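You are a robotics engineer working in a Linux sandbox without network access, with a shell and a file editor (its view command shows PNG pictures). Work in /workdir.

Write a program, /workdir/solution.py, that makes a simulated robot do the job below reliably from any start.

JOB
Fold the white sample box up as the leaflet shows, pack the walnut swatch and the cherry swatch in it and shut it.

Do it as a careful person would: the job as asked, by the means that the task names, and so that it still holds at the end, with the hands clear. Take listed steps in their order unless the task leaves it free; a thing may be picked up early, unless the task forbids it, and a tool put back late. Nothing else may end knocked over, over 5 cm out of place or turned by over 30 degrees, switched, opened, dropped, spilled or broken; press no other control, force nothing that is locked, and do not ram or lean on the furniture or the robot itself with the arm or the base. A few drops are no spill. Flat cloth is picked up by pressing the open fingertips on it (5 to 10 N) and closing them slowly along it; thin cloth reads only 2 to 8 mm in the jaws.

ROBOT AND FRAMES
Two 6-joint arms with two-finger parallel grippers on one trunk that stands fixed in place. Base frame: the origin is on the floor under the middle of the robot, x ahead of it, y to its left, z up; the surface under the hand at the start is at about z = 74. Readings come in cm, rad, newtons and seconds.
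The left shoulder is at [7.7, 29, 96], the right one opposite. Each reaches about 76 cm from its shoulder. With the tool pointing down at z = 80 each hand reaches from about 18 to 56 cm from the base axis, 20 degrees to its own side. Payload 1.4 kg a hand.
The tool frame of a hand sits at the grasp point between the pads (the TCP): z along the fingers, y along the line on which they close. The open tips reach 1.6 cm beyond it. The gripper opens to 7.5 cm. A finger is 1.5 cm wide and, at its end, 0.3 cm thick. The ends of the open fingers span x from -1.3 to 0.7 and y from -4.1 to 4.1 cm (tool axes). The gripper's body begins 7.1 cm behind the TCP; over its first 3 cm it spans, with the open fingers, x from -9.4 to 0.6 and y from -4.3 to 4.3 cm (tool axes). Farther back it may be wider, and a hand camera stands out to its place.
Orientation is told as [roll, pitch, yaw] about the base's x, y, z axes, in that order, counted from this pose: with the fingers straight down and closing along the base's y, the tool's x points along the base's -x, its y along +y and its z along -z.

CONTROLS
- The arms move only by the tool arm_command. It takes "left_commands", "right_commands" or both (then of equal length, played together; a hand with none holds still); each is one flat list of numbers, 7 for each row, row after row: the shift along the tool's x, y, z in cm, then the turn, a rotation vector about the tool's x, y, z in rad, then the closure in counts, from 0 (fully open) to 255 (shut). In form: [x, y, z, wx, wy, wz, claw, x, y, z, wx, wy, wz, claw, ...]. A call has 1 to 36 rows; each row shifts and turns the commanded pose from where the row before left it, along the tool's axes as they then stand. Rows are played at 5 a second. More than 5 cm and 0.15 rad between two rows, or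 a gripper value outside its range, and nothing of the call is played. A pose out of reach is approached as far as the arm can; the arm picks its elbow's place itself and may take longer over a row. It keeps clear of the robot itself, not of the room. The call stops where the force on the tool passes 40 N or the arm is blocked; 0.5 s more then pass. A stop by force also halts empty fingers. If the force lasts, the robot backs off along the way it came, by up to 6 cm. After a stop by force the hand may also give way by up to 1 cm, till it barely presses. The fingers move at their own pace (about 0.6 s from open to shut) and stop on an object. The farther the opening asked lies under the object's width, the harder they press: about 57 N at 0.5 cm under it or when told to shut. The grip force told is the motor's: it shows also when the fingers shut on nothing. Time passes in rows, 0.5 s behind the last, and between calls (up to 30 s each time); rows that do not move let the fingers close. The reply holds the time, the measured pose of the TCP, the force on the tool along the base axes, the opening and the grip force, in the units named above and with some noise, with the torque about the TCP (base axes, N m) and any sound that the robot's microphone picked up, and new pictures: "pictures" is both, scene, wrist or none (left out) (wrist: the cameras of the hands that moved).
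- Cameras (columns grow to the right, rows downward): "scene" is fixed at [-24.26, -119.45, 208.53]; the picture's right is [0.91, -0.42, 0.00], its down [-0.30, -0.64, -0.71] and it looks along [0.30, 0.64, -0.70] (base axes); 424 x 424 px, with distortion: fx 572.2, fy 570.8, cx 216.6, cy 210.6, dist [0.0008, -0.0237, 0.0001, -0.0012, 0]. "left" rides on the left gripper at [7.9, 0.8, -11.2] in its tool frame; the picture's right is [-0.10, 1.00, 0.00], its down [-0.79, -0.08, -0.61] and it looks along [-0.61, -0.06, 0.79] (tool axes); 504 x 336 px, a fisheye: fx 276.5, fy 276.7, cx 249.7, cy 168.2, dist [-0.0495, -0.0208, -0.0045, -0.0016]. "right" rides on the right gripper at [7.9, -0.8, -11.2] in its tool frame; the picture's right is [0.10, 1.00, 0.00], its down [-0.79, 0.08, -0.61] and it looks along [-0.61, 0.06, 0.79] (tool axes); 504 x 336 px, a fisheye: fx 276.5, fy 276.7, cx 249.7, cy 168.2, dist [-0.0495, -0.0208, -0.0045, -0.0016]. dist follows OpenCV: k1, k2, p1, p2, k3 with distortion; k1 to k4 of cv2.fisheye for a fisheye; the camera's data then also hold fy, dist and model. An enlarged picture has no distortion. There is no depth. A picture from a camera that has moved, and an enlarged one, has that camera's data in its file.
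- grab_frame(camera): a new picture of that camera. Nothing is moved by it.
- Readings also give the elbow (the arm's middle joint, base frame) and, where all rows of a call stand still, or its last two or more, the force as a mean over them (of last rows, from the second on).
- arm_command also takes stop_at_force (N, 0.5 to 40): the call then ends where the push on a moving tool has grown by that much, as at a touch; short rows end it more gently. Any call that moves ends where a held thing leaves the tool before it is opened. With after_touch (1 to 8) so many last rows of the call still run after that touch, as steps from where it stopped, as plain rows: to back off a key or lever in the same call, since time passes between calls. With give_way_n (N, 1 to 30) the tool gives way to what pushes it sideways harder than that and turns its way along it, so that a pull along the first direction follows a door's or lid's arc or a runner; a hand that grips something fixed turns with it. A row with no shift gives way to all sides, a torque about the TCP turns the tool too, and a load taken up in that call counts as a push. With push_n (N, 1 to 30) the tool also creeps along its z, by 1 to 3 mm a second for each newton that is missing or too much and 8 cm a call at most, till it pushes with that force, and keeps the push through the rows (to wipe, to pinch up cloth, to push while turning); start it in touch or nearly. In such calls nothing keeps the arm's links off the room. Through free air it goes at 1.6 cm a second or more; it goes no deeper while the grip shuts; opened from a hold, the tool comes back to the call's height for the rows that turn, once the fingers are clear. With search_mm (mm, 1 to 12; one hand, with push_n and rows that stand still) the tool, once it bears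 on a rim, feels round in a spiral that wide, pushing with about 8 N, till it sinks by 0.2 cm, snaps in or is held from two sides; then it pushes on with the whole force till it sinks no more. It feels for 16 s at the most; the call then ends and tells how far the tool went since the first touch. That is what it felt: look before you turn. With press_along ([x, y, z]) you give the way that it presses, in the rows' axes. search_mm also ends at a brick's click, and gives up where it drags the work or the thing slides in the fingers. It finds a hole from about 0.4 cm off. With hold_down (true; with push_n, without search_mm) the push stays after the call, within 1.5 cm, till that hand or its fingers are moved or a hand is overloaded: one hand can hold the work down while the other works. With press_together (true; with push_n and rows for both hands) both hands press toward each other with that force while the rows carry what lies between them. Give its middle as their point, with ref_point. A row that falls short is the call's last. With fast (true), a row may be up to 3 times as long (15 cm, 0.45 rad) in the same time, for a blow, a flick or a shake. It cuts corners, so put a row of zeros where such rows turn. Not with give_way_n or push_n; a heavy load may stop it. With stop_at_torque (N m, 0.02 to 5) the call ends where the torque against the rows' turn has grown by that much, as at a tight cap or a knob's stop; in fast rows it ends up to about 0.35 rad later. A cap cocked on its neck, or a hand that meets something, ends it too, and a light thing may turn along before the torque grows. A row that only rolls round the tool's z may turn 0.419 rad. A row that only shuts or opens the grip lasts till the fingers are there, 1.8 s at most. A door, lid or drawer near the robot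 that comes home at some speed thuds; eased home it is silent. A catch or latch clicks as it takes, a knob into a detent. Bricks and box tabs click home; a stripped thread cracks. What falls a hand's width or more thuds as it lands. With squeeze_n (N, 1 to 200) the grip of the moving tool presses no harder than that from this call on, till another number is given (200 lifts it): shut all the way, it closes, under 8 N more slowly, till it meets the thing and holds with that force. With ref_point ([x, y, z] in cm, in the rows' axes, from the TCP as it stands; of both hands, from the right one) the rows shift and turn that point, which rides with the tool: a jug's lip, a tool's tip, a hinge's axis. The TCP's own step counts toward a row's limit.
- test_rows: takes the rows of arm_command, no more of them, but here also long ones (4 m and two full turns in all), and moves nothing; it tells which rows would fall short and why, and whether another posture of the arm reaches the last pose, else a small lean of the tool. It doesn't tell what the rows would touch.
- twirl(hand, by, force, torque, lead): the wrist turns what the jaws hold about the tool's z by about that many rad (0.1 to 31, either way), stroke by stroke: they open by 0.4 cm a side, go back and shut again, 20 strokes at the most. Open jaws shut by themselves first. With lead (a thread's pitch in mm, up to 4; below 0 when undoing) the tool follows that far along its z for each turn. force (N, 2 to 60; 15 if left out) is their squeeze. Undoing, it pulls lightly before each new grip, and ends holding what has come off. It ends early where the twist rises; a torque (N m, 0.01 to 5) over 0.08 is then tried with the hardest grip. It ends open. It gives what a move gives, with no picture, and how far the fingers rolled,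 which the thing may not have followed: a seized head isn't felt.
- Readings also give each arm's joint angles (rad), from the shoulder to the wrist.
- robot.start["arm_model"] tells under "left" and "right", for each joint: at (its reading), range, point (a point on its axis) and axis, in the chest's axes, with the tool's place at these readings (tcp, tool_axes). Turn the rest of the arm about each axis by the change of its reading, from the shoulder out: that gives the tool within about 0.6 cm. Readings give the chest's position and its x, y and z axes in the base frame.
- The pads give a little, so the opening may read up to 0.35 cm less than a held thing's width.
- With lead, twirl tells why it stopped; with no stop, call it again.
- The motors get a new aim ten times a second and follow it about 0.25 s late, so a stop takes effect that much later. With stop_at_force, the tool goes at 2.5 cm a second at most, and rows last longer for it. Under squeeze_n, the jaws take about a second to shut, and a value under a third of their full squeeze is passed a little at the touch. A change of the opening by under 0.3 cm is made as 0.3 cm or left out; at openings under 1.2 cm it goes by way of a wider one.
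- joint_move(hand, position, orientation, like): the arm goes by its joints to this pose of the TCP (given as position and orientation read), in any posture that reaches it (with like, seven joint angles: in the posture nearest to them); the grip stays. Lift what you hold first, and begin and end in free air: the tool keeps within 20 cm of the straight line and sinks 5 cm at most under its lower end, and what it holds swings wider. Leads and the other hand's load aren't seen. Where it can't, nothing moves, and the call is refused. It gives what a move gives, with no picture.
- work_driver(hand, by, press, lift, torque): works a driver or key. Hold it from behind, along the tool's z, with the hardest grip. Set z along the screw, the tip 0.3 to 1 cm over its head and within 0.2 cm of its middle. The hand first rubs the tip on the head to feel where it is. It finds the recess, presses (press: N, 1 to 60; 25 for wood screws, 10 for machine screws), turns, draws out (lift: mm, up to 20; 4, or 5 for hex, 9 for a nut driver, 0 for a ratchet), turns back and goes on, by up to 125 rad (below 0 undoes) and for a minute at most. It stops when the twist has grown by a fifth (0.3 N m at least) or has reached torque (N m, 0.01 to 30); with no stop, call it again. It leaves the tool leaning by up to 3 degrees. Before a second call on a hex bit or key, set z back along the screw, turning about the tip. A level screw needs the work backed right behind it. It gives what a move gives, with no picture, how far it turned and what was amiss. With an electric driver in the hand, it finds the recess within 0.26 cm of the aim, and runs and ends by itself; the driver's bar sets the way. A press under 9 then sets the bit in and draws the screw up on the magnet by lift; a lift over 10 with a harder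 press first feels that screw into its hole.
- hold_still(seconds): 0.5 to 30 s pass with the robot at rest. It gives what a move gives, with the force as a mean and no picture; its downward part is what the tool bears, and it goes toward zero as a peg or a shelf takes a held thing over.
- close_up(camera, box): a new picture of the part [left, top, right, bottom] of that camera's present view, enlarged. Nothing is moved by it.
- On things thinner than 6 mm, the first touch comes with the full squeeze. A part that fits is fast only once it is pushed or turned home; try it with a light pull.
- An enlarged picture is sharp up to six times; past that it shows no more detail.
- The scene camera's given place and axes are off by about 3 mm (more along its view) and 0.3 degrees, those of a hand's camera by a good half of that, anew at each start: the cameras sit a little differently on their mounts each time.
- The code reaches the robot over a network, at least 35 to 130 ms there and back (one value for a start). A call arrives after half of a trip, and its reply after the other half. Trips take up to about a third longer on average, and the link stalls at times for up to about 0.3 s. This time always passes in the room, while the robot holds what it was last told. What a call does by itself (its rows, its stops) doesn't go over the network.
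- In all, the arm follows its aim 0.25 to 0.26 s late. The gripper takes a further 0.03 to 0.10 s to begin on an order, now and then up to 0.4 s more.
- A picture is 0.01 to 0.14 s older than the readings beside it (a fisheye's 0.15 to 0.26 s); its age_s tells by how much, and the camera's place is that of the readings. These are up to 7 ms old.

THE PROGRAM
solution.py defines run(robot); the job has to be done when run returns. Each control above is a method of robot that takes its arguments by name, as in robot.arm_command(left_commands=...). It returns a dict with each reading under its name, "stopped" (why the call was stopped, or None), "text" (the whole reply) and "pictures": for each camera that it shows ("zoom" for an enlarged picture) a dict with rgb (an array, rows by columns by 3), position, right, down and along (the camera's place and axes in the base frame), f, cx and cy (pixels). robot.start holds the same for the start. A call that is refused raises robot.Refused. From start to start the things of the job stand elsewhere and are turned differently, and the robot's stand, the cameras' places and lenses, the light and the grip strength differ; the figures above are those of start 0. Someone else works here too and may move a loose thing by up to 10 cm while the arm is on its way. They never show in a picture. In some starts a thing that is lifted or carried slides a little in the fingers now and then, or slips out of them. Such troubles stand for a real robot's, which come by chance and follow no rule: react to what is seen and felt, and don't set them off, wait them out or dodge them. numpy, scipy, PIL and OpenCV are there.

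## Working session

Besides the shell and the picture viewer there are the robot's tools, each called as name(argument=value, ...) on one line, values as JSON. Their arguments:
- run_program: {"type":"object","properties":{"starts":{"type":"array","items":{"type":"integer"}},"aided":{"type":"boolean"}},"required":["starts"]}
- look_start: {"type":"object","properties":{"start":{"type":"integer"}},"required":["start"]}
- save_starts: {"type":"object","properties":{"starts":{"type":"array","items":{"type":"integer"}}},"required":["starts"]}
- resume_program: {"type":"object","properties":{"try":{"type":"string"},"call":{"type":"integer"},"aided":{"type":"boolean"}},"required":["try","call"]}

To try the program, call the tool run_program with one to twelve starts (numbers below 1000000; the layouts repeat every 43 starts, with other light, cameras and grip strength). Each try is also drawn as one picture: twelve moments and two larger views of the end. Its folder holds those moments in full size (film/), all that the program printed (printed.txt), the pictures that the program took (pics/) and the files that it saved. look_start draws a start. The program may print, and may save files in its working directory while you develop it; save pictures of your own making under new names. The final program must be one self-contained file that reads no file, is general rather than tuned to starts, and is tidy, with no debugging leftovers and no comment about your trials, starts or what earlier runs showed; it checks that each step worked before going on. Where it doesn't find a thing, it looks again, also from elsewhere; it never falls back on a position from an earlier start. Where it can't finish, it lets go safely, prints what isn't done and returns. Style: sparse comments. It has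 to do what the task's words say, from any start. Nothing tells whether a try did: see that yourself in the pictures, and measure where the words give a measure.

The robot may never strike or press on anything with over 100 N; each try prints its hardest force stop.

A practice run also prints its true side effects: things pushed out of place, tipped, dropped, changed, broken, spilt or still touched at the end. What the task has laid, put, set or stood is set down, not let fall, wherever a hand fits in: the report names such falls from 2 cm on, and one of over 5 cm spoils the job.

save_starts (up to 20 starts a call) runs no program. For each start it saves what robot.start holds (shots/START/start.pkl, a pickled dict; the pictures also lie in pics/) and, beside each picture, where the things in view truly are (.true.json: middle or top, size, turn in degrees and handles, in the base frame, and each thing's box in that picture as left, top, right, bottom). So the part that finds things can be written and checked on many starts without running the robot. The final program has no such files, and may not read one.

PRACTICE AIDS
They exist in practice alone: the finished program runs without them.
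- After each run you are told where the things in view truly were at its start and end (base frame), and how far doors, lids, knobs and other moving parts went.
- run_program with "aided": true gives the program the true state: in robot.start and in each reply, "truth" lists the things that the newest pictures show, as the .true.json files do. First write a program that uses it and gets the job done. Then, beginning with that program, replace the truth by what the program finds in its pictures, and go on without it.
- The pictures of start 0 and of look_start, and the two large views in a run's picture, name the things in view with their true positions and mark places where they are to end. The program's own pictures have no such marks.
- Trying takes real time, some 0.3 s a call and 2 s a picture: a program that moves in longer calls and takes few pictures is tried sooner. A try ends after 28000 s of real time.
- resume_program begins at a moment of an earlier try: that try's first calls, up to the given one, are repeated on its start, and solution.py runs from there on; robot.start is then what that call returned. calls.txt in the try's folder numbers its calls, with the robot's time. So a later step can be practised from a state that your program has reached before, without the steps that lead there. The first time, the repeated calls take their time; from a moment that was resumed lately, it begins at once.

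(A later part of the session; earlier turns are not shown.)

```bash
cd /workdir; cat src/00_head.py src/35_find.py src/70_hands.py; cat dev/dbg.py
```

```text
"""Folds the sample box from its flat blank, packs the two swatches and shuts the lid.

Lengths are in cm, forces in N. The box frame has its origin under the middle of the base, u towards
the far side wall, v towards the lid and z up.
"""
import re
from collections import Counter, namedtuple
from contextlib import suppress
from copy import deepcopy
from itertools import product

import cv2
import numpy as np
from scipy.spatial.transform import Rotation

rad, deg, norm = np.radians, np.degrees, np.linalg.norm
U, V, Z = np.eye(3)
HANDS = ('left', 'right')


class Trouble(Exception):
    pass


def skew(a):
    return np.array([[0, -a[2], a[1]], [a[2], 0, -a[0]], [-a[1], a[0], 0]])


def rv(w):
    angle = norm(w)
    K = skew(np.asarray(w) / max(angle, 1e-12))
    return np.eye(3) + np.sin(angle) * K + (1 - np.cos(angle)) * K @ K


def rvec(R):
    return Rotation.from_matrix(R).as_rotvec()


def turn(axis, degrees):
    return rv(rad(degrees) * np.asarray(axis, float))


def cross(a, b):
    return a[..., [1, 2, 0]] * b[..., [2, 0, 1]] - a[..., [2, 0, 1]] * b[..., [1, 2, 0]]


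def dot(a, b):
    return np.sum(a * b, -1)


def unit(a):
    return a / (norm(a, axis=-1, keepdims=True) + 1e-12)


def heading(degrees):
    return np.array([np.cos(rad(degrees)), np.sin(rad(degrees)), 0])


def bearing(a):
    return deg(np.arctan2(a[1], a[0]))


def down(yaw=0, lean=0, towards=0):
    """Tool pointing down with its body towards yaw, then leant so that the fingers point towards a heading."""
    return turn(heading(towards - 90), lean) @ turn(Z, yaw) @ np.diag([-1.0, 1.0, -1.0])


# Finding things

SWATCH = np.array([11, 4.8, 1.7])
LEAFLET = np.array([42, 29.7, 63.3])  # width, height and slope in degrees


def paler(inner, outer):
    step = inner - outer
    return np.minimum(step[..., 2] + 0.15, step[..., 2] - step[..., 0])


def redder_than(wood):
    red = np.array([2, -2, 0], np.float32)
    return lambda inner, outer: np.maximum(inner @ red - np.maximum(outer @ red, wood @ red), -0.03)


def search(views, rim, contrast, pose, reach, swing, finest=0.2, allowed=lambda places: True):
    """The pose (x, y, yaw) near a given one at which a thing's rim stands out best, and how much it does.

    rim(view, pose) gives points of the rim and their outward directions, about the thing's upright axis.
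    """
    step, merit = np.clip(reach / 8, finest, 1.0), 0
    while step >= finest:
        ticks = step * np.arange(-np.ceil(reach / step), np.ceil(reach / step) + 1)
        grid = np.stack(np.meshgrid(pose[0] + ticks, pose[1] + ticks, [0]), -1).reshape(-1, 1, 3)
        rims = [(view, *(a[::1 + int(len(a) * step / 60)] for a in rim(view, pose))) for view in views]
        notch = deg(step / max(norm(points[:, :2], axis=1).max(initial=1) for _, points, _ in rims)) * 1.4
        yaws = pose[2] + notch * np.arange(-np.ceil(swing / notch), np.ceil(swing / notch) + 1)
        total, count = np.zeros((2, len(yaws), len(grid)))
        for (i, yaw), (view, points, out) in product(enumerate(yaws), rims):
            if len(points):
                inner, outer = (view.colours(grid + (points + off * out) @ turn(Z, yaw).T)
                                for off in (-0.2 - 0.5 * step, 0.2 + step))
                value = np.clip(contrast(inner, outer) / 0.15, -1, 1)
                total[i] += np.nansum(value, 1)
                count[i] += np.where(np.isnan(value), 0.5, 1).sum(1)
        score = np.where(allowed(grid[:, 0]), total / (count + 1), -1)
        i, j = np.unravel_index(score.argmax(), score.shape)
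        pose, merit = np.array([*grid[j, 0, :2], yaws[i]]), score[i, j]
        reach, swing, step = 1.5 * step, 1.5 * notch, step / 2.4
    return pose, merit


def oblong(length, width):
    rows = [(start + f * size * way, out) for start, way, size, out in
            zip(*borders(mirrored([(length / 2, -width / 2), (length / 2, width / 2)])))
            for f in (np.arange(int(size)) + 0.5) / int(size)]
    return np.pad(np.array(rows), ((0, 0), (0, 0), (0, 1))).swapaxes(0, 1)


def swatch_rim(floor, rough=False):
    """A block shows its lower border towards the eye and its upper border away from it."""
    points, out = oblong(*SWATCH[:2])

    def rim(view, pose):
        eye = (view.eye - [*pose[:2], 0]) @ turn(Z, pose[2])
        return points + np.outer(floor + SWATCH[2] * np.where(rough, 0.5, dot(eye - points, out) < 0), Z), out
    return rim


def box_rim(shape):
    def rim(view, pose):
        R = turn(Z, pose[2])
        upright = Shape(np.eye(3), shape.t[0] * Z, shape.angles)
        idx, face, _ = upright.seen((view.eye - [*pose[:2], 0]) @ R, 0.02)
        return upright.edge(idx, face)[:2]
    return rim


def leaflet_rim(table):
    """The lower part of the leaflet, about the middle of its foot; it leans back along x."""
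    points, out = oblong(*LEAFLET[1::-1])
    points = points + LEAFLET[1] / 2 * U
    low, R = points[:, 0] < 8, turn(V, -LEAFLET[2])
    return lambda view, pose: (points[low] @ R.T + table * Z, out[low] @ R.T)


def leaflet_block(pose, table, width=LEAFLET[0]):
    R = turn(Z, pose[2]) @ turn(V, -LEAFLET[2])
    return np.array([*pose[:2], table]) + R @ [LEAFLET[1] / 2, 0, -3], np.array([LEAFLET[1] / 2, width / 2, 3]), R


def table_outline(views, shape):
    """The convex hull of what has the colour of the table around the blank."""
    grid = np.stack(np.meshgrid(np.arange(5., 90), np.arange(-75., 76), [shape.t[0, 2]]), -1)[:, :, 0]
    points, out, _ = shape.edge(np.flatnonzero(~EDGE_JOINED), 0)
    votes = np.zeros(grid.shape[:2])
    for view in views:
        beside = view.colours((points + 1.5 * out)[None])[0]
        beside = beside[np.isfinite(beside[:, 0])]
        if len(beside) > 40:
            wood = np.median(beside, 0)
            red, green, blue = np.moveaxis(view.colours(grid) - wood, -1, 0)
            alike = (np.abs(red - blue) < 0.4 * (wood[0] - wood[2])) & (np.abs(red - green) < 0.1) & (green > -0.7)
            votes += np.where(np.isnan(red), 0, alike - 0.6) / norm(grid - view.eye, axis=2) ** 3
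    wood = votes > 0
    wood |= shape.gap(with_radii(grid[:, :, None], 0)) < 2
    _, parts = cv2.connectedComponents(cv2.morphologyEx(wood.astype(np.uint8), cv2.MORPH_OPEN, np.ones((7, 7))))
    middle = parts[np.unravel_index(norm(grid - shape.t[0], axis=2).argmin(), wood.shape)]
    return borders(cv2.convexHull(grid[parts == middle][:, :2].astype(np.float32))[:, 0])


def likeliest(misfit, guesses, random):
    """The angles within the range of some guesses that have the least misfit."""
    tried, limits, n = {}, (guesses.min(0) - 15, guesses.max(0) + 15), guesses.shape[1]

    def cost(angles):
        if (key := tuple(np.clip(angles, *limits).round(1))) not in tried:
            tried[key] = misfit(key) + 0.3 * np.minimum(np.abs(guesses - key) / 30, 1).sum(1).min()
        return tried[key]

    def leaders(count):
        found = []
        for key in sorted(tried, key=tried.get):
            if len(found) < count and all(np.abs(np.subtract(key, other)).max() > 12 for other in found):
                found.append(key)
        return np.array(found)

    for angles in [*guesses, *random.uniform(*limits, (40 * n * n, n))]:
        cost(angles)
    ways = [*np.eye(n), *np.diff(np.eye(n), axis=0)]
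    for count, step in ((6, 6), (4, 4), (3, 2)):
        for angles in leaders(count):
            for way in ways + ways[:n]:
                angles = min((angles + k * step * way for k in range(-3, 4)), key=cost).clip(*limits)
    return leaders(3)


# Carrying strokes out

class Hands(Planner):

    def go(self, arm, steps, **options):
        self.move({arm: arm.path(steps)}, **options)

    def go_shut(self, arm, steps, **options):
        """The fingers squeeze what they hold, whatever the steps' openings."""
        self.go(arm, [step._replace(width=0.0) for step in steps], **options)

    def near(self, arm, step, within=0.2):
        """Go to a step close by in free air, and learn how the arm sags there."""
        for _ in range(4):
            self.go(arm, [step], wait=1)
            arm.sag += np.clip(arm.solve(step)[0] - arm.q, -0.02, 0.02)
            self.trace(arm, step, step.at - arm.where(step.point))  # DEV
            if norm(arm.where(step.point) - step.at) < within:
                break

    def reach(self, arm, step, wait=1):
        """Bring a hand to a step through free air; the other hand makes way if it has to."""
        q, other = arm.solve(step)[0], self.other(arm)
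        way = np.linspace(arm.q, q, 8)
        if not other.holding and ball_gap(arm.balls(way, step.width), self.other_balls(arm)).min() < 2:
            self.park(other)
        self.travel(arm, q, None if len(arm.load) else step.width, wait)

    def park(self, arm):
        q = arm.ik(np.array([29, 42 * arm.side, 91.0]), down(0))
        if norm(q - arm.q) > 0.1:
            self.travel(arm, q, wait=0)

    def let_go(self, *arms):
        paths = {}
        for arm in arms:
            if arm.holding:
                step, arm.holding = arm.holding._replace(at=arm.where(arm.holding.point)), None
                paths[arm] = [(arm.solve(step.raised(height))[0], None) for height in (0, 0, 2.5)]
        if paths:
            self.play(paths, pace=3)

    def withdraw(self):
        """Let go of everything where it is, setting a carried thing down first, and lift both hands."""
        for arm in sorted(self.arms.values(), key=lambda arm: -arm.where()[2]):
            here = Step(arm.where(), arm.fk(arm.q)[1], TIP, min(arm.width + 1, OPEN))
            if len(arm.load) and arm.width > 1:
                here = here._replace(at=np.array([*here.at[:2], self.table + 0.3]))
                self.play({arm: [(arm.solve(here)[0], None)]}, pace=1.5, wait=1)
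                here = here._replace(at=arm.where())
            arm.holding, arm.load = None, arm.load[:0]
            self.play({arm: [(arm.solve(here)[0], None), (arm.solve(here)[0], here.width)]}, wait=2, squeeze_n=200)
            if here.at[2] < self.table + 9:
                self.play({arm: [(arm.solve(here.raised(self.table + 10 - here.at[2]))[0], None)]}, pace=2, wait=1)
            self.resume(arm)

    def follow(self, strokes, gain=0.7, pace=2.5, tries=1):
        """Take steps one by one, adding to their loads what the last ones turned out to lack.
        With more tries, a step is repeated till the card has given way."""
        extra = {arm: 0 for arm in strokes}
        for steps in zip(*strokes.values()):
            for _ in range(tries):
                self.move({arm: arm.path([step], extra[arm]) for arm, step in zip(strokes, steps)}, pace=pace)
                short = []
                for arm, step in zip(strokes, steps):
                    lag = step.at - arm.where(step.point)
                    self.trace(arm, step, lag)  # DEV
                    short.append(lag @ unit(step.force))
                    if step.force[2] < -6 and lag[2] < 0.5:
                        step = step._replace(at=step.at - lag[2] * Z)
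                    extra[arm] = 0.7 * extra[arm] + gain * (arm.solve(step)[0] - arm.q)
                    strain = norm(arm.fk(arm.q + extra[arm])[0] - arm.fk(arm.q)[0])
                    extra[arm] *= 4 / max(strain, 4)
                if short[0] < 0.45:
                    break
            if short[0] > 2.2:
                raise Trouble('the card does not give way')


import pickle, os, sys, time, io
np.set_printoptions(precision=2, suppress=True, linewidth=170)
SHORT = {'left side': 'near side', 'right side': 'far side', 'left front ear': 'near front ear', 'right front ear': 'far front ear',
         'left back ear': 'near back ear', 'right back ear': 'far back ear', 'front wall': 'front', 'wall top': 'top', 'inner wall': 'inner',
         'back wall': 'back', 'lid': 'lid', 'lid flap': 'tuck', 'left lid wing': 'near wing', 'right lid wing': 'far wing'}
ABBR = {n: ''.join(w[0] for w in n.split()).upper() if ' ' in n else n for n in NAMES}
def truth(rep): return {t['name'].replace('white sample box ', ''): t for t in rep.get('truth', [])}
def true_angles(rep): return {SHORT[n]: t['now'] for n, t in truth(rep).items() if n in SHORT}
def log(*a):
    with open('log.txt', 'a') as f: print(*a, file=f)
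class Counted:
    def __init__(s, robot, n=0): s.r = robot; s.n = n; s.start = robot.start; s.Refused = robot.Refused
    def __getattr__(s, k):
        f = getattr(s.r, k)
        def g(*a, **kw):
            s.n += 1
            try: rep = f(*a, **kw)
            except s.Refused as e: log('   !! #%d REFUSED' % s.n, k, str(e)[:200]); raise
            if k != 'close_up':
                odd = [l for l in rep['text'].split('\n') if not l.startswith(('time_s', 'left_', 'right_', 'chest', 'left joints', 'right joints', 'stops so far'))]
                if odd: log('   !! #%d' % s.n, k, ' | '.join(odd)[:300])
            return rep
        return g
class Pk(pickle.Pickler):
    def persistent_id(s, o):
        if isinstance(o, type) and globals().get(o.__name__) is o and o.__name__ not in ('Counter', 'Rotation'): return o.__name__
        if isinstance(o, Counted): return 'ROBOT'
class Un(pickle.Unpickler):
    def persistent_load(s, n): return globals().get(n)
def dumps(o): b = io.BytesIO(); Pk(b).dump(o); return b.getvalue()
def load_all(path):
    out = []
    with open(path, 'rb') as f:
        while f.peek(1): out.append(Un(f).load())
    return out
def local(c, p): s = c.box.shape(); return s.R[0].T @ (p - s.t[0])
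def draw(view, box):
    box.place(view, box.x); im = view.rgb[..., ::-1].copy(); shape = box.shape()
    idx, P, uv, n = view.borders(shape); off, st = view.edges(uv, n, np.full(len(uv), 2.0))
    for p, s in zip(uv, st): cv2.circle(im, tuple(int(v * 16) for v in p), 14, (0, 200, 0) if s > 0.25 else (0, 0, 255), -1, cv2.LINE_AA, 4)
    return im
def revive(rec):
    """A view from a dumped record."""
    v = View(dict(rec['pic'], rgb=cv2.imdecode(rec['png'], 1)), rec['balls']); v.arm, v.q, v.mount = rec['arm'], rec['q'], rec['mount']; return v
class Dev(Job):
    verbose = 1; T = {}; dump = True
    def take(c, reply):
        Job.take(c, reply); c.T = c.T | true_angles(reply)
    def snap(c, arm, box=WIDE):
        view = Job.snap(c, arm, box); o = c.other(arm); p, R = read_pose(c.reply, arm.hand); M = R @ view.mount[1]
        view.rec = dict(n=c.robot.n, png=cv2.imencode('.png', view.rgb)[1], arm=deepcopy(arm), q=view.q, mount=view.mount, balls=o.balls(o.q)[len(HAND):], box=deepcopy(c.box), truth=truth(c.reply), T=c.T,
                        pic=dict(f=view.f, cx=view.centre[0], cy=view.centre[1], position=p + R @ view.mount[0], right=M[:, 0], down=M[:, 1], along=M[:, 2]))
        return view
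    def save(c, view, **more):
        if c.dump:
            with open('looks.pkl', 'ab') as f: f.write(dumps(view.rec | more))
    def err(c, box):
        t = truth(c.reply).get('white sample box')
        if not t: return '(%.1f %.1f %.0f)' % tuple(box.pose) + ' '.join('%s=%.0f' % (ABBR[k], box.angle(k)) for k in NAMES if abs(box.angle(k)) > 3 and not 86 < box.angle(k) < 94)
        e = box.pose - [*t['centre'][:2], t['yaw']]
        return 'err(%.1f %.1f %.0f) ' % (e[0], e[1], (e[2] + 180) % 360 - 180) + ' '.join('%s=%.0f/%.0f' % (ABBR[k], box.angle(k), v) for k, v in c.T.items() if abs(box.angle(k) - v) > 3)
    def trace_look(c, view, box, guesses):
        c.save(view, guesses=guesses, got=box); name = next(iter(guesses[0]), None)
        log('  #%d look %s %d/%d%s' % (c.robot.n, view.arm.hand[0], box.found, box.missed, '' if sound(box) else ' UNSOUND'), c.err(box))
    def trace_inspect(c, views, fits, scores, names):
        box = fits[0]; c.save(views[0], got=box, doubts=c.doubts); c.save(views[1], got=box, narrow=True)
        log('  #%d NARROW%s' % (c.robot.n, '' if sound(box) else ' UNSOUND'), ABBR[names[0]], np.round([box.angle(n) for n in names]), 'true', np.round([c.T.get(n, np.nan) for n in names]), 'eye', local(c, views[1].eye).round(),
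            ' '.join('%d/%d%s' % (f.found, f.missed, '*' * int(f.shape().differs(box.shape()))) for f in fits[:4]))
    def trace_survey(c, views, pose, merit):
        for v in views: c.save(v, survey=True)
        log('survey', c.box.pose, c.err(c.box), 'z %.2f' % c.table, 'leaflet', pose, '%.2f' % merit, 'table', c.top[0].min(0), c.top[0].max(0), [deg(a.offset).round(1) for a in c.arms.values()])
        for k, t in truth(c.robot.start).items():
            if 'swatch' in k or 'leaflet' in k: log('   true', k, t['centre'], t['yaw'])
    def trace_spot(c, view, pose, merit):
        ts = [t for k, t in truth(c.reply).items() if 'swatch' in k]; t = min(ts, key=lambda t: norm(t['centre'][:2] - pose[:2]), default=None)
        log('  #%d spot' % view.rec['n'], pose, '%.2f' % merit, t and (t['name'][:3], t['centre'], t['yaw'], t['tilt']))
    def trace_move(c, goal): log('#%d MOVE' % c.robot.n, c.box.pose, '->', goal)
    def trace_trouble(c, e): log('#%d TROUBLE' % c.robot.n, repr(e), c.state())
    def trace_plan(c, name, do, plan):
        log('#%d %s %s: %s %s merit %.2f help %s' % (c.robot.n, do.__name__.upper(), name, plan.arm.hand, plan.option, plan.merit, plan.help))
    def state(c):
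        t = truth(c.reply).get('white sample box')
        return 't=%.0f ' % c.reply['time_s'] + ' '.join('%s=%.0f' % (ABBR[k], c.T[k]) for k in NAMES if k in c.T and abs(c.T[k]) > 1.5) + ' ' + str(t and (*t['centre'], t['yaw'], t['tilt']))
    def trace_done(c):
        log('#%d = %s' % (c.robot.n, c.state()), '| est', c.err(c.box))
        if c.dump:
            os.makedirs('st', exist_ok=True); open('st/%d.pkl' % c.robot.n, 'wb').write(dumps({k: v for k, v in c.__dict__.items() if k != 'view'} | {'n': c.robot.n}))
    def trace(c, arm, step, lag):
        if not c.verbose: return
        B = c.box.shape().R[0]; _, _, pts, ax = arm.fk(arm.q); at = arm.where(step.point); W = np.array([70, 130, 100, 10, 10, 10]); t = truth(c.reply).get('white sample box')
        F = np.linalg.lstsq(cross(ax, at - pts) / W[:, None], (arm.aim - arm.reading) * SERVO / W, rcond=None)[0]
        ch = {k: v for k, v in c.T.items() if abs(v - c.__dict__.setdefault('shown', {}).get(k, 0)) > 1}; c.shown.update(ch)
        log('      #%d %s at %s lag %s F %s ff %s w%.1f' % (c.robot.n, arm.hand[0], local(c, at).round(1), (lag @ B).round(1), (F @ B).round(0), (step.force @ B).round(0), arm.width), ' '.join('%s=%.0f' % (ABBR[k], v) for k, v in ch.items()), t and (*t['centre'][:2], t['yaw']))
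    def carry(c, swatch, goals):
        log('#%d CARRY' % c.robot.n, swatch.pose, 'shade %.2f' % swatch.shade, '->', goals[0][0] if goals else None); out = Job.carry(c, swatch, goals); log('   to', out); return out
    def note(c, swatch): log('   note', swatch.pose, 'shade %.2f' % swatch.shade); Job.note(c, swatch)
    def nudge(c, swatch): log('   NUDGE'); return Job.nudge(c, swatch)
    def find_swatches(c, *a, **k): Job.find_swatches(c, *a, **k); c.trace_done()
    def slide(c, way, angle): log('  #%d slide' % c.robot.n, way, '%.0f' % angle); return Job.slide(c, way, angle)
    def stages(c):
        w = lambda lines, names: lambda: c.work(lines, names)
        return dict(survey=c.survey, clear=lambda: c.deliver(c.aside), inner=w(c.front_chores, ['inner']), sides=w(c.flap_chores, SIDES), ears=lambda: c.finish(c.ear_chores, EARS), front=w(c.front_chores, ['front wall']),
                    wings=lambda: c.finish(c.flap_chores, WINGS + ['tuck']), back=w(c.lid_chores, ['back wall']), pack=lambda: (c.review(), c.deliver(c.inside)), lid=w(c.lid_chores, ['lid']))
def restore(path, robot=None, cls=None):
    d = load_all(path)[0]; c = (cls or Dev).__new__(cls or Dev); c.__dict__.update(d); c.view = None
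    for a in c.arms.values(): a.__dict__.setdefault('sag', 0)
    if robot: c.robot = Counted(robot, d['n']); c.take(robot.start)
    return c
def drive(c, first='survey', last='lid'):
    S = c.stages(); names = list(S); t0 = time.time()
    try:
        for k in names[names.index(first):names.index(last) + 1]: log('== %s (real %.0f s, cpu %.0f s)' % (k, time.time() - t0, time.process_time())); S[k]()
        log('FINISHED', c.state()); print('finished')
    except (Trouble, c.robot.Refused) as e:
        log('GAVE UP in', k, repr(e), c.state()); print('gave up in', k, e); c.withdraw()
    for arm in c.arms.values(): c.park(arm)
    log('END', c.state())
def find_state(robot):
    """The saved state whose last reply is robot.start."""
    import glob
    key = (robot.start['time_s'], tuple(robot.start['left_position']), tuple(robot.start['right_position'])); best = None
    for p in open('/workdir/dev/resume.txt').read().split():
        r = load_all('/workdir/runs/%s/st/%s.pkl' % tuple(p.split('@')[:2]))[0]['reply']
        d = abs(r['time_s'] - key[0]) / 30 + norm(np.subtract(r['left_position'], key[1])) + norm(np.subtract(r['right_position'], key[2]))
        if best is None or d < best[0]: best = d, p
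    log('resuming', best); run, n, *stages = best[1].split('@')
    return restore('/workdir/runs/%s/st/%s.pkl' % (run, n), robot), stages
```

```bash
cd /workdir; for r in 21 28; do echo "--- $r"; awk '/== pack/{p=1} p' runs/071_start$r/log.txt | grep -v '^      #' | grep -v ' = t=' | cut -c1-190 | head -60; done
```

```text
--- 21
== pack (real 1964 s, cpu 198 s)
  #734 look r 199/74 err(0.8 1.3 3) front=86/89 FBE=85/90 FFE=95/90
  #734 spot [ 39.62 -29.81 -16.46] 0.97 ('che', [37.9, -30.8, 74.8], -14.0, 0)
   note [ 39.62 -29.81 -16.46] shade 0.35
  #736 look r 286/56 err(0.7 1.3 2) FBE=85/90 FFE=95/90
  #736 spot [ 52.6  -36.42   2.6 ] 0.97 ('wal', [50.5, -37.9, 74.8], -180.0, 0)
   note [ 52.6  -36.42   2.6 ] shade 0.16
#736 CARRY [ 52.6  -36.42   2.6 ] shade 0.16 -> [ 46.15  -4.45 107.32]
  #738 look r 83/6 err(0.6 1.3 2) FBE=85/90 FFE=95/90
  #738 spot [ 52.6  -36.23   0.  ] 0.97 ('wal', [50.5, -37.9, 74.8], -180.0, 0)
  #749 look r 87/49 err(0.7 1.3 2) FBE=85/90 FFE=95/90
  #749 spot [ 45.73  -4.83 109.92] 0.81 ('wal', [44.9, -6.1, 75.1], -73.0, 0)
   note [ 45.73  -4.83 109.92] shade 0.17
   to [46.15 -4.45]
#749 CARRY [ 39.62 -29.81 -16.46] shade 0.35 -> [ 39.11  -6.67 107.33]
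   NUDGE
   to [ 40.84 -22.92]
  #757 look r 45/18 err(0.7 1.3 2) FBE=85/90 FFE=95/90
  #757 spot [ 39.79 -26.23 -13.86] 0.97 ('che', [38.4, -27.0, 74.8], -14.0, 0)
   note [ 39.79 -26.23 -13.86] shade 0.31
#757 CARRY [ 39.79 -26.23 -13.86] shade 0.31 -> [ 39.06  -6.69 107.29]
   NUDGE
   to [ 45.15 -21.73]
  #765 look r 45/18 err(0.7 1.2 2) FBE=85/90 FFE=95/90
  #765 spot [ 45.81 -21.62 -16.46] 0.97 ('che', [44.6, -22.8, 74.8], -14.0, 0)
   note [ 45.81 -21.62 -16.46] shade 0.36
#765 CARRY [ 45.81 -21.62 -16.46] shade 0.36 -> [ 39.03  -6.7  107.27]
   NUDGE
   to [ 40.45 -26.12]
  #773 look r 126/47 err(0.7 1.3 2) FBE=85/90 FFE=95/90
  #773 spot [ 40.04 -26.04 -16.46] 0.97 ('che', [38.7, -27.1, 74.8], -15.0, 0)
   note [ 40.04 -26.04 -16.46] shade 0.37
#773 CARRY [ 40.04 -26.04 -16.46] shade 0.37 -> [ 39.04  -6.67 107.25]
   NUDGE
   to [ 34.68 -21.54]
  #781 look r 142/67 err(0.7 1.3 2) FBE=85/90 FFE=95/90
  #781 spot [ 34.58 -21.58 -16.46] 0.97 ('che', [33.0, -22.5, 74.8], -14.0, 0)
   note [ 34.58 -21.58 -16.46] shade 0.39
#781 CARRY [ 34.58 -21.58 -16.46] shade 0.39 -> [ 39.06  -6.66 107.27]
   NUDGE
   to [ 39.95 -26.08]
  #789 look r 15/23 UNSOUND err(0.7 1.3 2) FBE=85/90 FFE=95/90
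  #789 spot [ 38.98 -26.   -13.86] 0.97 ('che', [38.2, -26.9, 74.8], -14.0, 0)
   note [ 38.98 -26.   -13.86] shade 0.34
#789 CARRY [ 38.98 -26.   -13.86] shade 0.34 -> [ 39.06  -6.66 107.27]
   NUDGE
   to [ 44.34 -21.5 ]
  #797 look r 45/16 err(0.7 1.3 2) FBE=85/90 FFE=95/90
  #797 spot [ 46.   -21.65 -13.86] 0.97 ('che', [44.5, -22.6, 74.8], -14.0, 0)
   note [ 46.   -21.65 -13.86] shade 0.36
#797 CARRY [ 46.   -21.65 -13.86] shade 0.36 -> [ 39.05  -6.66 107.27]
   NUDGE
   to [ 39.42 -24.04]
  #805 look r 17/42 UNSOUND err(0.7 1.3 2) FBE=85/90 FFE=95/90
  #805 spot [ 39.81 -23.42 -13.86] 0.97 ('che', [38.4, -24.1, 74.8], -15.0, 0)
   note [ 39.81 -23.42 -13.86] shade 0.33
#805 CARRY [ 39.81 -23.42 -13.86] shade 0.33 -> [ 39.05  -6.66 107.27]
   NUDGE
   to [ 41.03 -30.31]
  #813 look r 89/9 err(0.7 1.3 2) FBE=85/90 FFE=95/90
--- 28
== pack (real 2027 s, cpu 247 s)
  #704 look r 106/20 err(0.2 0.3 1) top=87/91
  #704 spot [ 50.17 -36.62   0.  ] 0.90 ('wal', [49.5, -37.0, 74.8], 0.0, 0)
   note [ 50.17 -36.62   0.  ] shade 0.11
  #706 look r 171/37 err(0.2 0.3 1) top=87/91
  #706 spot [ 35.21 -34.    -2.6 ] 0.97 ('che', [34.6, -34.0, 74.8], 2.0, 0)
   note [ 35.21 -34.    -2.6 ] shade 0.38
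#706 CARRY [ 50.17 -36.62   0.  ] shade 0.11 -> [ 44.95  -4.83 106.78]
  #708 look r 92/4 err(0.1 0.2 1) top=87/91
  #708 spot [ 49.92 -36.5    0.  ] 0.84 ('wal', [49.5, -37.0, 74.8], 0.0, 0)
  #720 look r 98/10 err(0.2 0.3 1) top=87/91
  #720 spot [ 44.52  -5.18 106.78] 0.80 ('wal', [44.4, -5.4, 75.1], 107.0, 0)
   note [ 44.52  -5.18 106.78] shade 0.12
   to [44.95 -4.83]
#720 CARRY [ 35.21 -34.    -2.6 ] shade 0.38 -> [ 37.89  -7.01 106.79]
   NUDGE
   to [ 38.71 -27.94]
  #728 look r 163/32 err(0.2 0.3 1) top=87/91
  #728 spot [ 38.62 -28.23   0.  ] 0.97 ('che', [38.7, -28.3, 74.8], 2.0, 0)
   note [ 38.62 -28.23   0.  ] shade 0.39
#728 CARRY [ 38.62 -28.23   0.  ] shade 0.39 -> [ 37.92  -6.98 106.79]
   NUDGE
   to [ 42.12 -22.17]
  #737 look r 38/7 UNSOUND err(0.2 0.3 1) top=87/91
  #737 spot [ 42.4  -22.62   0.  ] 0.97 ('che', [42.8, -22.6, 74.8], 2.0, 0)
   note [ 42.4  -22.62   0.  ] shade 0.38
#737 CARRY [ 42.4  -22.62   0.  ] shade 0.38 -> [ 37.92  -6.98 106.79]
   NUDGE
   to [ 37.03 -27.12]
  #746 look r 32/14 UNSOUND err(0.2 0.3 1) top=87/91
  #746 spot [ 37.58 -26.42   0.  ] 0.97 ('che', [38.0, -26.3, 74.8], 1.0, 0)
   note [ 37.58 -26.42   0.  ] shade 0.38
#746 CARRY [ 37.58 -26.42   0.  ] shade 0.38 -> [ 37.92  -6.98 106.79]
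   NUDGE
   to [ 42.95 -21.92]
  #755 look r 248/10 err(0.3 0.3 1) top=87/91
  #755 spot [ 44.21 -21.81  -2.6 ] 0.97 ('che', [43.8, -22.2, 74.8], 1.0, 0)
   note [ 44.21 -21.81  -2.6 ] shade 0.44
#755 CARRY [ 44.21 -21.81  -2.6 ] shade 0.44 -> [ 37.99  -6.97 106.88]
   NUDGE
   to [ 38.85 -26.31]
  #763 look r 150/32 err(0.3 0.4 1) top=87/91
  #763 spot [ 38.98 -26.    -2.6 ] 0.97 ('che', [38.9, -26.2, 74.8], 0.0, 0)
   note [ 38.98 -26.    -2.6 ] shade 0.41
#763 CARRY [ 38.98 -26.    -2.6 ] shade 0.41 -> [ 37.99  -6.93 106.85]
   NUDGE
   to [ 44.34 -21.5 ]
  #772 look r 53/5 err(0.3 0.4 1) top=87/91
  #772 spot [ 43.98 -21.81  -2.6 ] 0.97 ('che', [43.6, -21.9, 74.8], 1.0, 0)
   note [ 43.98 -21.81  -2.6 ] shade 0.34
#772 CARRY [ 43.98 -21.81  -2.6 ] shade 0.34 -> [ 37.98  -6.95 106.84]
   NUDGE
   to [ 38.62 -26.31]
  #781 look r 151/36 err(0.3 0.4 1) top=87/91
  #781 spot [ 38.77 -25.81  -2.6 ] 0.97 ('che', [38.4, -26.0, 74.8], 0.0, 0)
   note [ 38.77 -25.81  -2.6 ] shade 0.40
#781 CARRY [ 38.77 -25.81  -2.6 ] shade 0.40 -> [ 37.99  -6.94 106.82]
   NUDGE
   to [ 44.13 -21.31]
  #789 look r 49/2 err(0.3 0.4 1) top=87/91
```

```bash
cd /workdir; cut -c1-200 runs/071_start24/log.txt | head -70
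```

```text
== survey (real 0 s, cpu 1 s)
survey [47.24 10.33  7.13] err(-0.3 0.2 0)  z 74.13 leaflet [75. 12.  0.] 0.77 table [ 26. -27.] [74. 44.] [array([-0.1, -0.5,  0.5,  1.3,  1.2,  0. ]), array([ 0.8, -0.4,  0.6,  0. ,  0.1,  1.3])]
   true walnut swatch [35.2, -13.5, 74.8] 155.0
   true cherry swatch [48.3, -21.7, 74.8] -46.0
  #4 spot [ 48.4  -17.04  50.53] 0.48 ('che', [48.3, -21.7, 74.8], -46.0, 0)
  #7 spot [ 48.77 -20.5  -26.86] 0.50 ('che', [48.3, -21.7, 74.8], -46.0, 0)
  #2 spot [ 41.94 -16.12 -24.83] 0.51 ('wal', [35.2, -13.5, 74.8], 155.0, 0)
  #10 spot [  28.62   19.67 -105.11] 0.05 ('wal', [35.2, -13.5, 74.8], 155.0, 0)
  #13 look r 360/6 err(-0.3 0.2 0) 
  #13 spot [ 48.62 -17.79  30.9 ] 0.36 ('che', [48.3, -21.7, 74.8], -46.0, 0)
  #15 look r 283/6 err(-0.3 0.2 0) 
  #15 spot [ 49.56 -19.     2.6 ] 0.52 ('che', [48.3, -21.7, 74.8], -46.0, 0)
  #17 look r 440/8 err(-0.3 0.1 0) 
  #17 spot [28.58 16.9  97.6 ] 0.05 ('wal', [35.2, -13.5, 74.8], 155.0, 0)
  #19 look r 211/23 err(-0.4 0.0 0) 
  #19 spot [ 47.6  -16.62  60.93] 0.44 ('che', [48.3, -21.7, 74.8], -46.0, 0)
  #21 look r 353/8 err(-0.4 -0.1 0) 
  #21 spot [ 32.44 -11.    71.33] 0.27 ('wal', [35.2, -13.5, 74.8], 155.0, 0)
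  #24 look l 353/21 err(-0.4 -0.1 0) 
  #24 spot [ 28.77   9.52 -91.54] 0.10 ('wal', [35.2, -13.5, 74.8], 155.0, 0)
  #27 look r 303/5 err(-0.4 -0.1 0) 
  #27 spot [ 48.5  -21.31 -56.31] 0.21 ('che', [48.3, -21.7, 74.8], -46.0, 0)
  #29 look r 256/15 err(-0.4 -0.1 0) 
  #29 spot [ 38.54 -11.83  64.68] 0.37 ('wal', [35.2, -13.5, 74.8], 155.0, 0)
GAVE UP in survey Trouble('a swatch was not found') t=72  (47.5, 10.1, 74.1, 7.0, 0)
END t=76  (47.5, 10.1, 74.1, 7.0, 0)
```

```bash
cd /workdir; ls runs/071_start24/pics | head -20; python3 - <<'E'
import cv2,glob,numpy as np
fs=sorted(glob.glob('runs/071_start24/pics/*.png'))
print(fs[:8])
ims=[cv2.resize(cv2.imread(f),(480,480)) for f in fs if 'zoom' in f][:4]
sc=cv2.resize(cv2.imread([f for f in fs if 'scene' in f][0]),(480,480)) if any('scene' in f for f in fs) else np.zeros((480,480,3),np.uint8)
ims=[sc]+ims+[np.zeros((480,480,3),np.uint8)]
cv2.imwrite('view/a.png',np.vstack([np.hstack(ims[:3]),np.hstack(ims[3:6])]))
E
```

```text
000_left.json
000_left.png
000_right.json
000_right.png
000_scene.json
000_scene.png
002_zoom.json
002_zoom.png
005_zoom.json
005_zoom.png
009_zoom.json
009_zoom.png
013_zoom.json
013_zoom.png
017_zoom.json
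017_zoom.png
020_zoom.json
020_zoom.png
022_zoom.json
022_zoom.png
['runs/071_start24/pics/000_left.png', 'runs/071_start24/pics/000_right.png', 'runs/071_start24/pics/000_scene.png', 'runs/071_start24/pics/002_zoom.png', 'runs/071_start24/pics/005_zoom.png', 'runs/071_start24/pics/009_zoom.png', 'runs/071_start24/pics/013_zoom.png', 'runs/071_start24/pics/017_zoom.png']
```

View /workdir/view/a.png

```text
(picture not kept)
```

```bash
cd /workdir; cat src/40_cell.py src/50_plan.py
```

```text
# Moving and looking

PLATFORM = np.array([3.65, 0, 82.15]), np.array([13.65, 45, 4.35])
TABLE = 74.0
WIDE, NARROW = [20, 0, 484, 335], [90, 0, 410, 20]  # parts of a hand camera's picture


class Cell:
    """The robot with what it knows of the table."""

    def __init__(self, robot):
        self.robot, self.reply = robot, robot.start
        self.arms = {hand: Arm(robot.start, hand) for hand in HANDS}
        self.box = Tracker(TABLE)
        self.things, self.swatches, self.top, self.view = {}, [], None, None
        self.clicks, self.doubts = 0, []
        self.random = np.random.default_rng(0)

    @property
    def table(self):
        return self.box.x[2]

    def inland(self, points):
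        """How far points lie within the table's edges; under the robot these cannot be seen."""
        start, _, _, out = self.top
        return (dot(start, out) - np.maximum(points[..., :2], [20, -np.inf]) @ out.T).min(-1)

    def shapes(self):
        """The box as it is believed to be, and as it may be instead."""
        shape = self.box.shape()
        return [shape] + [other for other in map(shape.folded, self.doubts) if other.differs(shape)]

    def other(self, arm):
        return self.arms['right' if arm.hand == 'left' else 'left']

    def take(self, reply):
        self.reply = reply
        self.clicks += sum(line.count('click') for line in reply['text'].splitlines() if line.startswith('heard'))
        for arm in self.arms.values():
            arm.read(reply)

    def rows(self, arm, path, pace):
        """Rows, with the aim after each, for a path of (joint angles, opening or None)."""
        rows, aim, (p, R), claw = [], arm.aim, arm.aim_pose, arm.claw
        for goal, width in path:
            goal, start, first = goal - arm.offset, aim, claw
            last = claw if width is None else 255 * np.clip(1 - width / OPEN, 0, 1)
            ends = [arm.fk(start + f * (goal - start))[:2] for f in np.linspace(0, 1, 5)]
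            length = max(max(norm(b[0] - a[0]) / pace, norm(rvec(a[1].T @ b[1])) / min(0.13, pace / 20))
                         for a, b in zip(ends, ends[1:]))
            n = max(1, int(np.ceil(4 * length)))
            for f in np.arange(1, n + 1) / n:
                aim, claw = start + f * (goal - start), first + f * (last - first)
                to, To = arm.fk(aim)[:2]
                rows.append(([*R.T @ (to - p), *rvec(R.T @ To), round(claw)], aim, (to, To)))
                p, R = to, To
        return rows

    def play(self, paths, pace=4.0, wait=0, **options):
        """Move the arms along their paths together; False if the robot stopped on the way."""
        rows = {arm: self.rows(arm, path, pace) for arm, path in paths.items()}
        n = max(map(len, rows.values())) + wait
        for r in rows.values():
            r += [([0] * 6 + r[-1][0][6:], *r[-1][1:])] * (n - len(r))
        for i in range(0, n, 36):
            commands = {a.hand + '_commands': [float(x) for row in r[i:i + 36] for x in row[0]] for a, r in rows.items()}
            self.take(self.robot.arm_command(**commands, **options))
            for arm, r in rows.items():
                row, arm.aim, arm.aim_pose = r[i:i + 36][-1]
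                arm.claw = row[6]
            if self.reply['stopped'] or 'out of reach' in self.reply['text']:
                slipped = re.search(r'row (\d+).*left the tool', self.reply['text'])
                holds = {arm: [(arm.aim + arm.offset, None)] for arm in self.arms.values() if arm.holding and arm not in rows}
                for arm in self.arms.values() if self.reply['stopped'] else rows:
                    arm.aim, arm.aim_pose, arm.adrift = arm.reading, read_pose(self.reply, arm.hand), True
                if not slipped or any(len(arm.load) for arm in rows) or holds and not self.play(holds, pace=2):
                    return False
                rest = {arm: [(aim + arm.offset, OPEN * (1 - row[6] / 255)) for row, aim, _ in r[i + int(slipped[1]) - 1:]]
                        for arm, r in rows.items()}
                return self.play(rest, pace, **options)
        return True

    def move(self, paths, **options):
        if not self.play(paths, **options):
            raise Trouble('an arm was stopped')

    def resume(self, arm):
        """After a stop the commanded pose is not known exactly; a joint move in free air sets it anew."""
        p, R = arm.aim_pose
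        if arm.adrift or norm(p - read_pose(self.reply, arm.hand)[0]) > 3:
            angles = Rotation.from_matrix(R @ down()).as_euler('xyz')
            with suppress(self.robot.Refused):
                self.take(self.robot.joint_move(hand=arm.hand, position=p.tolist(), orientation=angles.tolist(),
                                                like=list(self.reply[arm.hand + '_joint angles'])))
                arm.adrift = False

    def grip(self, arm, width, wait=2, **options):
        self.move({arm: [(arm.aim + arm.offset, width)]}, wait=wait, **options)

    def room(self, arm, q, width=None, other=None):
        """Clearance of an arm from the robot itself and from the things that stay where they are."""
        balls = arm.balls(q, width)
        gaps = [block_gap(balls, *block) for block in (PLATFORM, *self.things.values())]
        return np.min(gaps + ([] if other is None else [ball_gap(balls, other)]), 0) - 0.5

    def other_balls(self, arm):
        other = self.other(arm)
        return np.vstack([other.balls(other.q), other.balls(other.aim + other.offset)])

    def route(self, arm, goal, width, caution):
        """A path in joint space whose clearance grows away from its ends by caution cm a rad, or None."""
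        shapes, other, start = self.shapes(), self.other_balls(arm), arm.aim + arm.offset

        def gap(q):
            balls = np.vstack([arm.balls(q, w) for w in {round(arm.width), round(width)}])
            return min(self.room(arm, q, max(width, arm.width), other) + 1, *(shape.gap(balls) for shape in shapes),
                       (balls[:, 2] - balls[:, 3]).min() - self.table)

        ends = [(q, gap(q) - 0.2, min(arm.margin(q) - 0.001, 0.05)) for q in (start, goal)]

        def slack(q):
            if arm.margin(q) < min(m for _, _, m in ends):
                return -1
            return gap(q) - min(2.0, *(g + caution * norm(q - end) for end, g, _ in ends))

        def free(a, b):
            length, gone = norm((b - a) * [55, 55, 45, 28, 24, 12]) + 1e-6, 0
            while gone < length:
                s = slack(a + (b - a) * gone / length)
                if s < 0:
                    return False
                gone += max(0.7, s + 0.7)
            return slack(b) >= 0

        def raised(q, height):
            p, R = arm.fk(q)[:2]
            return arm.ik(p + height * Z, R)

        if free(start, goal):
            return [goal]
        trees = [[(start, None)], [(goal, None)]]
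        seeds = [(k, raised(q, h)) for h in (4, 8, 14) for k, q in enumerate((start, goal))]
        for i in range(250):
            k, q = seeds[i] if i < len(seeds) else (i % 2, None)
            if q is None:
                q = start + self.random.random() * (goal - start) + self.random.normal(0, 0.15 + i / 600, 6)
            near = min(trees[k], key=lambda n: norm(n[0] - q))
            if not free(near[0], q):
                continue
            trees[k].append((q, near))
            across = min(trees[1 - k], key=lambda n: norm(n[0] - q))
            if free(q, across[0]):
                halves = [[], []]
                for half, node in ((halves[k], trees[k][-1]), (halves[1 - k], across)):
                    while node:
                        half.append(node[0])
                        node = node[1]
                path, short = halves[0][::-1] + halves[1], []
                while len(path) > 1:
                    j = next(j for j in range(len(path) - 1, 0, -1) if j == 1 or free(path[0], path[j]))
                    path = path[j:]
                    short.append(path[0])
                return short
        return None

    def travel(self, arm, goal, width=None, wait=1):
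        for caution in (4, 1.5, 0):
            if path := self.route(arm, goal, arm.width if width is None else width, caution):
                break
        else:
            raise Trouble(f'no free way for the {arm.hand} arm')
        self.move({arm: [(q, width) for q in path]}, wait=wait)
        self.resume(arm)
        arm.sag = 0

    def snap(self, arm, box=WIDE):
        other = self.other(arm)
        picture = self.robot.close_up(camera=arm.hand, box=box)['pictures']['zoom']
        view = View(picture, other.balls(other.q)[len(HAND):])
        p, R = read_pose(self.reply, arm.hand)
        view.arm, view.q, view.mount = arm, arm.q - arm.offset, (R.T @ (view.eye - p), R.T @ view.M)
        self.box.place(view, self.box.x)
        return view

    def adopt(self, box):
        self.box = box
        for arm in self.arms.values():
            own = box.x[box.own(arm)]
            arm.offset = own[:6] + own[6:12]


# Planning

BARE, FAIR, GOOD, AMPLE = 0.1, 0.45, 1.1, 1.5  # merits of a plan, about its least clearance
OUTLINE = [0, 12, 24, 27, 32, 35, 36, 38, 41, 42, 44, 49]
FEET = [('base', u, v) for u in (-8, 8) for v in (-7, 7)] + [('lid', u, v) for u in (-6, 6) for v in (15, 25)]


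def card_room(steps, shapes, touched):
    """Clearance of the hand from the table and from the raised panels; its fingers may meet the touched ones."""
    balls = hand_at(steps.tcp, steps.R, steps.width)
    room = (balls[..., 2] - balls[..., 3] - shapes[0].t[0, 2])[..., HAND[:, 2] < -2].min((1, 2)) * 2
    for k, shape in shapes.items():
        here, flat = balls[:, k % balls.shape[1]], shape.flat()
        room = np.minimum(room, np.minimum(shape.gap(here[:, ~FINGERS], flat),
                                           shape.gap(here[:, FINGERS], flat + list(touched)) + 0.5))
    return room


def apart(worker, helpers, firm):
    """Gap between a working arm and each helping one; a rough pass leaves the likeliest for a fine one."""
    rough = ball_gap(helpers[0][:, OUTLINE], worker[0, 1::3][:, OUTLINE].reshape(-1, 4))
    near, gaps = np.argsort(-np.minimum(rough - 1.5, firm) - 0.01 * rough)[:20], np.full(len(rough), -1.0)
    gaps[near] = np.min([ball_gap(b[near], a[::-2].reshape(-1, 4)) for a, b in zip(worker, helpers)], 0) - 0.8
    return gaps


class Task:
    """The ways of doing one stroke. stroke(shape, *option) gives its steps and the creases' angles at each.

    The other hand does the helper's task meanwhile, and comes nearest at that task's step numbered nearest.
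    """

    def __init__(self, shape, stroke, options, touched=(), liking=lambda *option: 0, helper=None, nearest=0):
        self.stroke, self.options, self.helper, self.nearest = stroke, list(options), helper, nearest
        strokes = [stroke(shape, *option) for option in self.options]
        shapes = {k: shape.folded(folds) for k, (_, folds) in enumerate(strokes[0]) if folds is not None}
        self.steps = Step(*(np.array([[step[i] for step, _ in s] for s in strokes], float) for i in range(6)))
        self.room = card_room(self.steps, shapes, touched)
        self.liking = np.array([liking(*option) for option in self.options], float)
        if helper:
            room = card_room(Step(*(a[:, :1] for a in helper.steps)), shapes, ())
            helper.room = np.minimum(helper.room, room)

    def way(self, shape, option):
        return [step for step, _ in self.stroke(shape, *option)]


Plan = namedtuple('Plan', 'merit arm option help')


class Planner(Cell):

    def rate(self, arm, task, R=np.eye(3), t=ZERO):
        """The ways that this arm can take, their merits, and its balls as they stand and as they are commanded."""
        good = np.flatnonzero(task.room > 0)
        steps = Step(*(a[good] for a in task.steps)).moved(R, t)
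        q, aim = arm.solve(steps)
        merit = np.minimum(task.room[good], 10 * np.minimum(arm.margin(q), arm.margin(aim)).min(1) - 0.3)
        good, q, aim, width, merit = (a[merit > 0] for a in (good, q, aim, steps.width, merit))
        (p, R), (to, To) = arm.fk(q)[:2], arm.fk(aim)[:2]
        twist = np.arccos(np.minimum((np.sum(R * To, (2, 3)) - 1) / 2, 1))
        strain = np.maximum(norm(to - p, axis=2) / 11.5, twist / 0.35)
        balls = np.stack([arm.balls(q, width), arm.balls(aim, width)])
        room = [8 * (1 - strain), block_gap(balls, *PLATFORM).min(0) - 0.5]
        room += [block_gap(balls[0], *block) - 0.3 for block in self.things.values()]
        return good, np.minimum(np.min(room, (0, 2), initial=AMPLE), merit), balls

    def plan(self, task, R=np.eye(3), t=ZERO, least=0, enough=np.inf):
        """The best way to do a task, were the box first moved by (R, t)."""
        best, score, helper = Plan(-1, None, None, None), -np.inf, task.helper
        for arm in self.arms.values():
            good, merit, balls = self.rate(arm, task, R, t)
            if helper and merit.max(initial=0) > least:
                ways, firm, bodies = self.rate(self.other(arm), helper, R, t)
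                if not len(ways):
                    continue
            for i in np.argsort(-worth(merit, task.liking[good]))[:16]:
                value, liking, option = merit[i], task.liking[good[i]], None
                if value > least and worth(value, liking) > score and helper:
                    both = np.minimum(firm, apart(balls[:, i], bodies[:, :, helper.nearest], firm))
                    j = np.argmax(worth(both, helper.liking[ways]))
                    value, option = min(value, both[j]), helper.options[ways[j]]
                if value > least and worth(value, liking) > score:
                    best, score = Plan(value, arm, task.options[good[i]], option), worth(value, liking)
                if best.merit > enough:
                    return best
        return best

    def stands(self, shape, R, t):
        """Room that the box would have on the table, were it moved by (R, t)."""
        feet = np.array([shape.at(*foot) for foot in FEET if foot[0] in shape.flat()]) @ R.T + t
        rim = with_radii(shape.edge(RIM, 0 * RIM)[0] @ R.T + t, 0)
        return min(self.inland(feet).min(), *(block_gap(rim, *block) for block in (PLATFORM, *self.things.values())))

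    def ease(self, tasks, least, R=np.eye(3), t=ZERO, enough=GOOD):
        """The merit of the hardest of these tasks, or 0 if it is below least."""
        for task in tasks:
            enough = min(enough, self.plan(task, R, t, least, enough).merit)
            if enough < least:
                return 0
        return enough

    def sure_ease(self, tasks, least, centre, way, angle):
        """As ease, for a move of the box that may end a little off."""
        merit = self.ease(tasks, least, *motion(centre, way, angle))
        for x, y, slip in ((1, 1, -3.5), (1, -1, 3.5), (-1, 1, 3.5), (-1, -1, -3.5)):
            if merit > max(least, 0.35):
                merit = 0.35 + self.ease(tasks, max(least - 0.35, BARE), *motion(centre, way + [x, y, 0], angle + slip),
                                         merit - 0.35)
        return merit * (merit > least)

    def best_move(self, lines):
        """A small shift and turn of the box that brings the first line of tasks well within reach, and more if it can."""
        shape, (*_, yaw), best, score = self.box.shape(), self.box.pose, None, -np.inf
        centre, least = shape.t[0], min(self.stands(shape, np.eye(3), ZERO) - 0.3, 0.8)
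        bonus = 0.5 * (len(lines) > 1)
        turns = (np.arange(-45, 76, 15) - yaw + 180) % 360 - 180 if 'lid' in shape.flat() else [0]
        moves = [(np.array([x, y, centre[2]]) - centre, angle)
                 for x, y, angle in product(np.arange(25, 50, 2.), np.arange(-22, 23, 4.), turns)]
        for cost, way, angle in sorted(((norm(w) / 25 + abs(a) / 50, w, a) for w, a in moves), key=lambda m: m[0]):
            if bonus - cost < score:
                break
            if settled(way, angle) or any(self.stands(shape, *motion(centre, f * way, f * angle)) < room
                                          for f, room in ((1, 1.5), (0.75, least), (0.5, least), (0.25, least))):
                continue
            if merit := self.sure_ease(lines[0], max(BARE, GOOD + (score + cost - bonus) / 2.5), centre, way, angle):
                R, t = motion(centre, way, angle)
                value = 2.5 * (merit - GOOD) - cost + 0.5 * any(self.ease(line, 0.7, R, t, 0.7) for line in lines[1:])
                if value > score:
                    best, score = (way, angle), value
        if best is None:
            raise Trouble('there is no place for the box where both hands reach it')
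        return best


def settled(way, angle):
    return norm(way) < 1 and abs(angle) < 3.5


def worth(merit, liking):
    return merit + liking + 3 * np.minimum(merit - 0.6, 0)


def motion(centre, way, angle):
    R = turn(Z, angle)
    return R, centre + way - R @ centre
```

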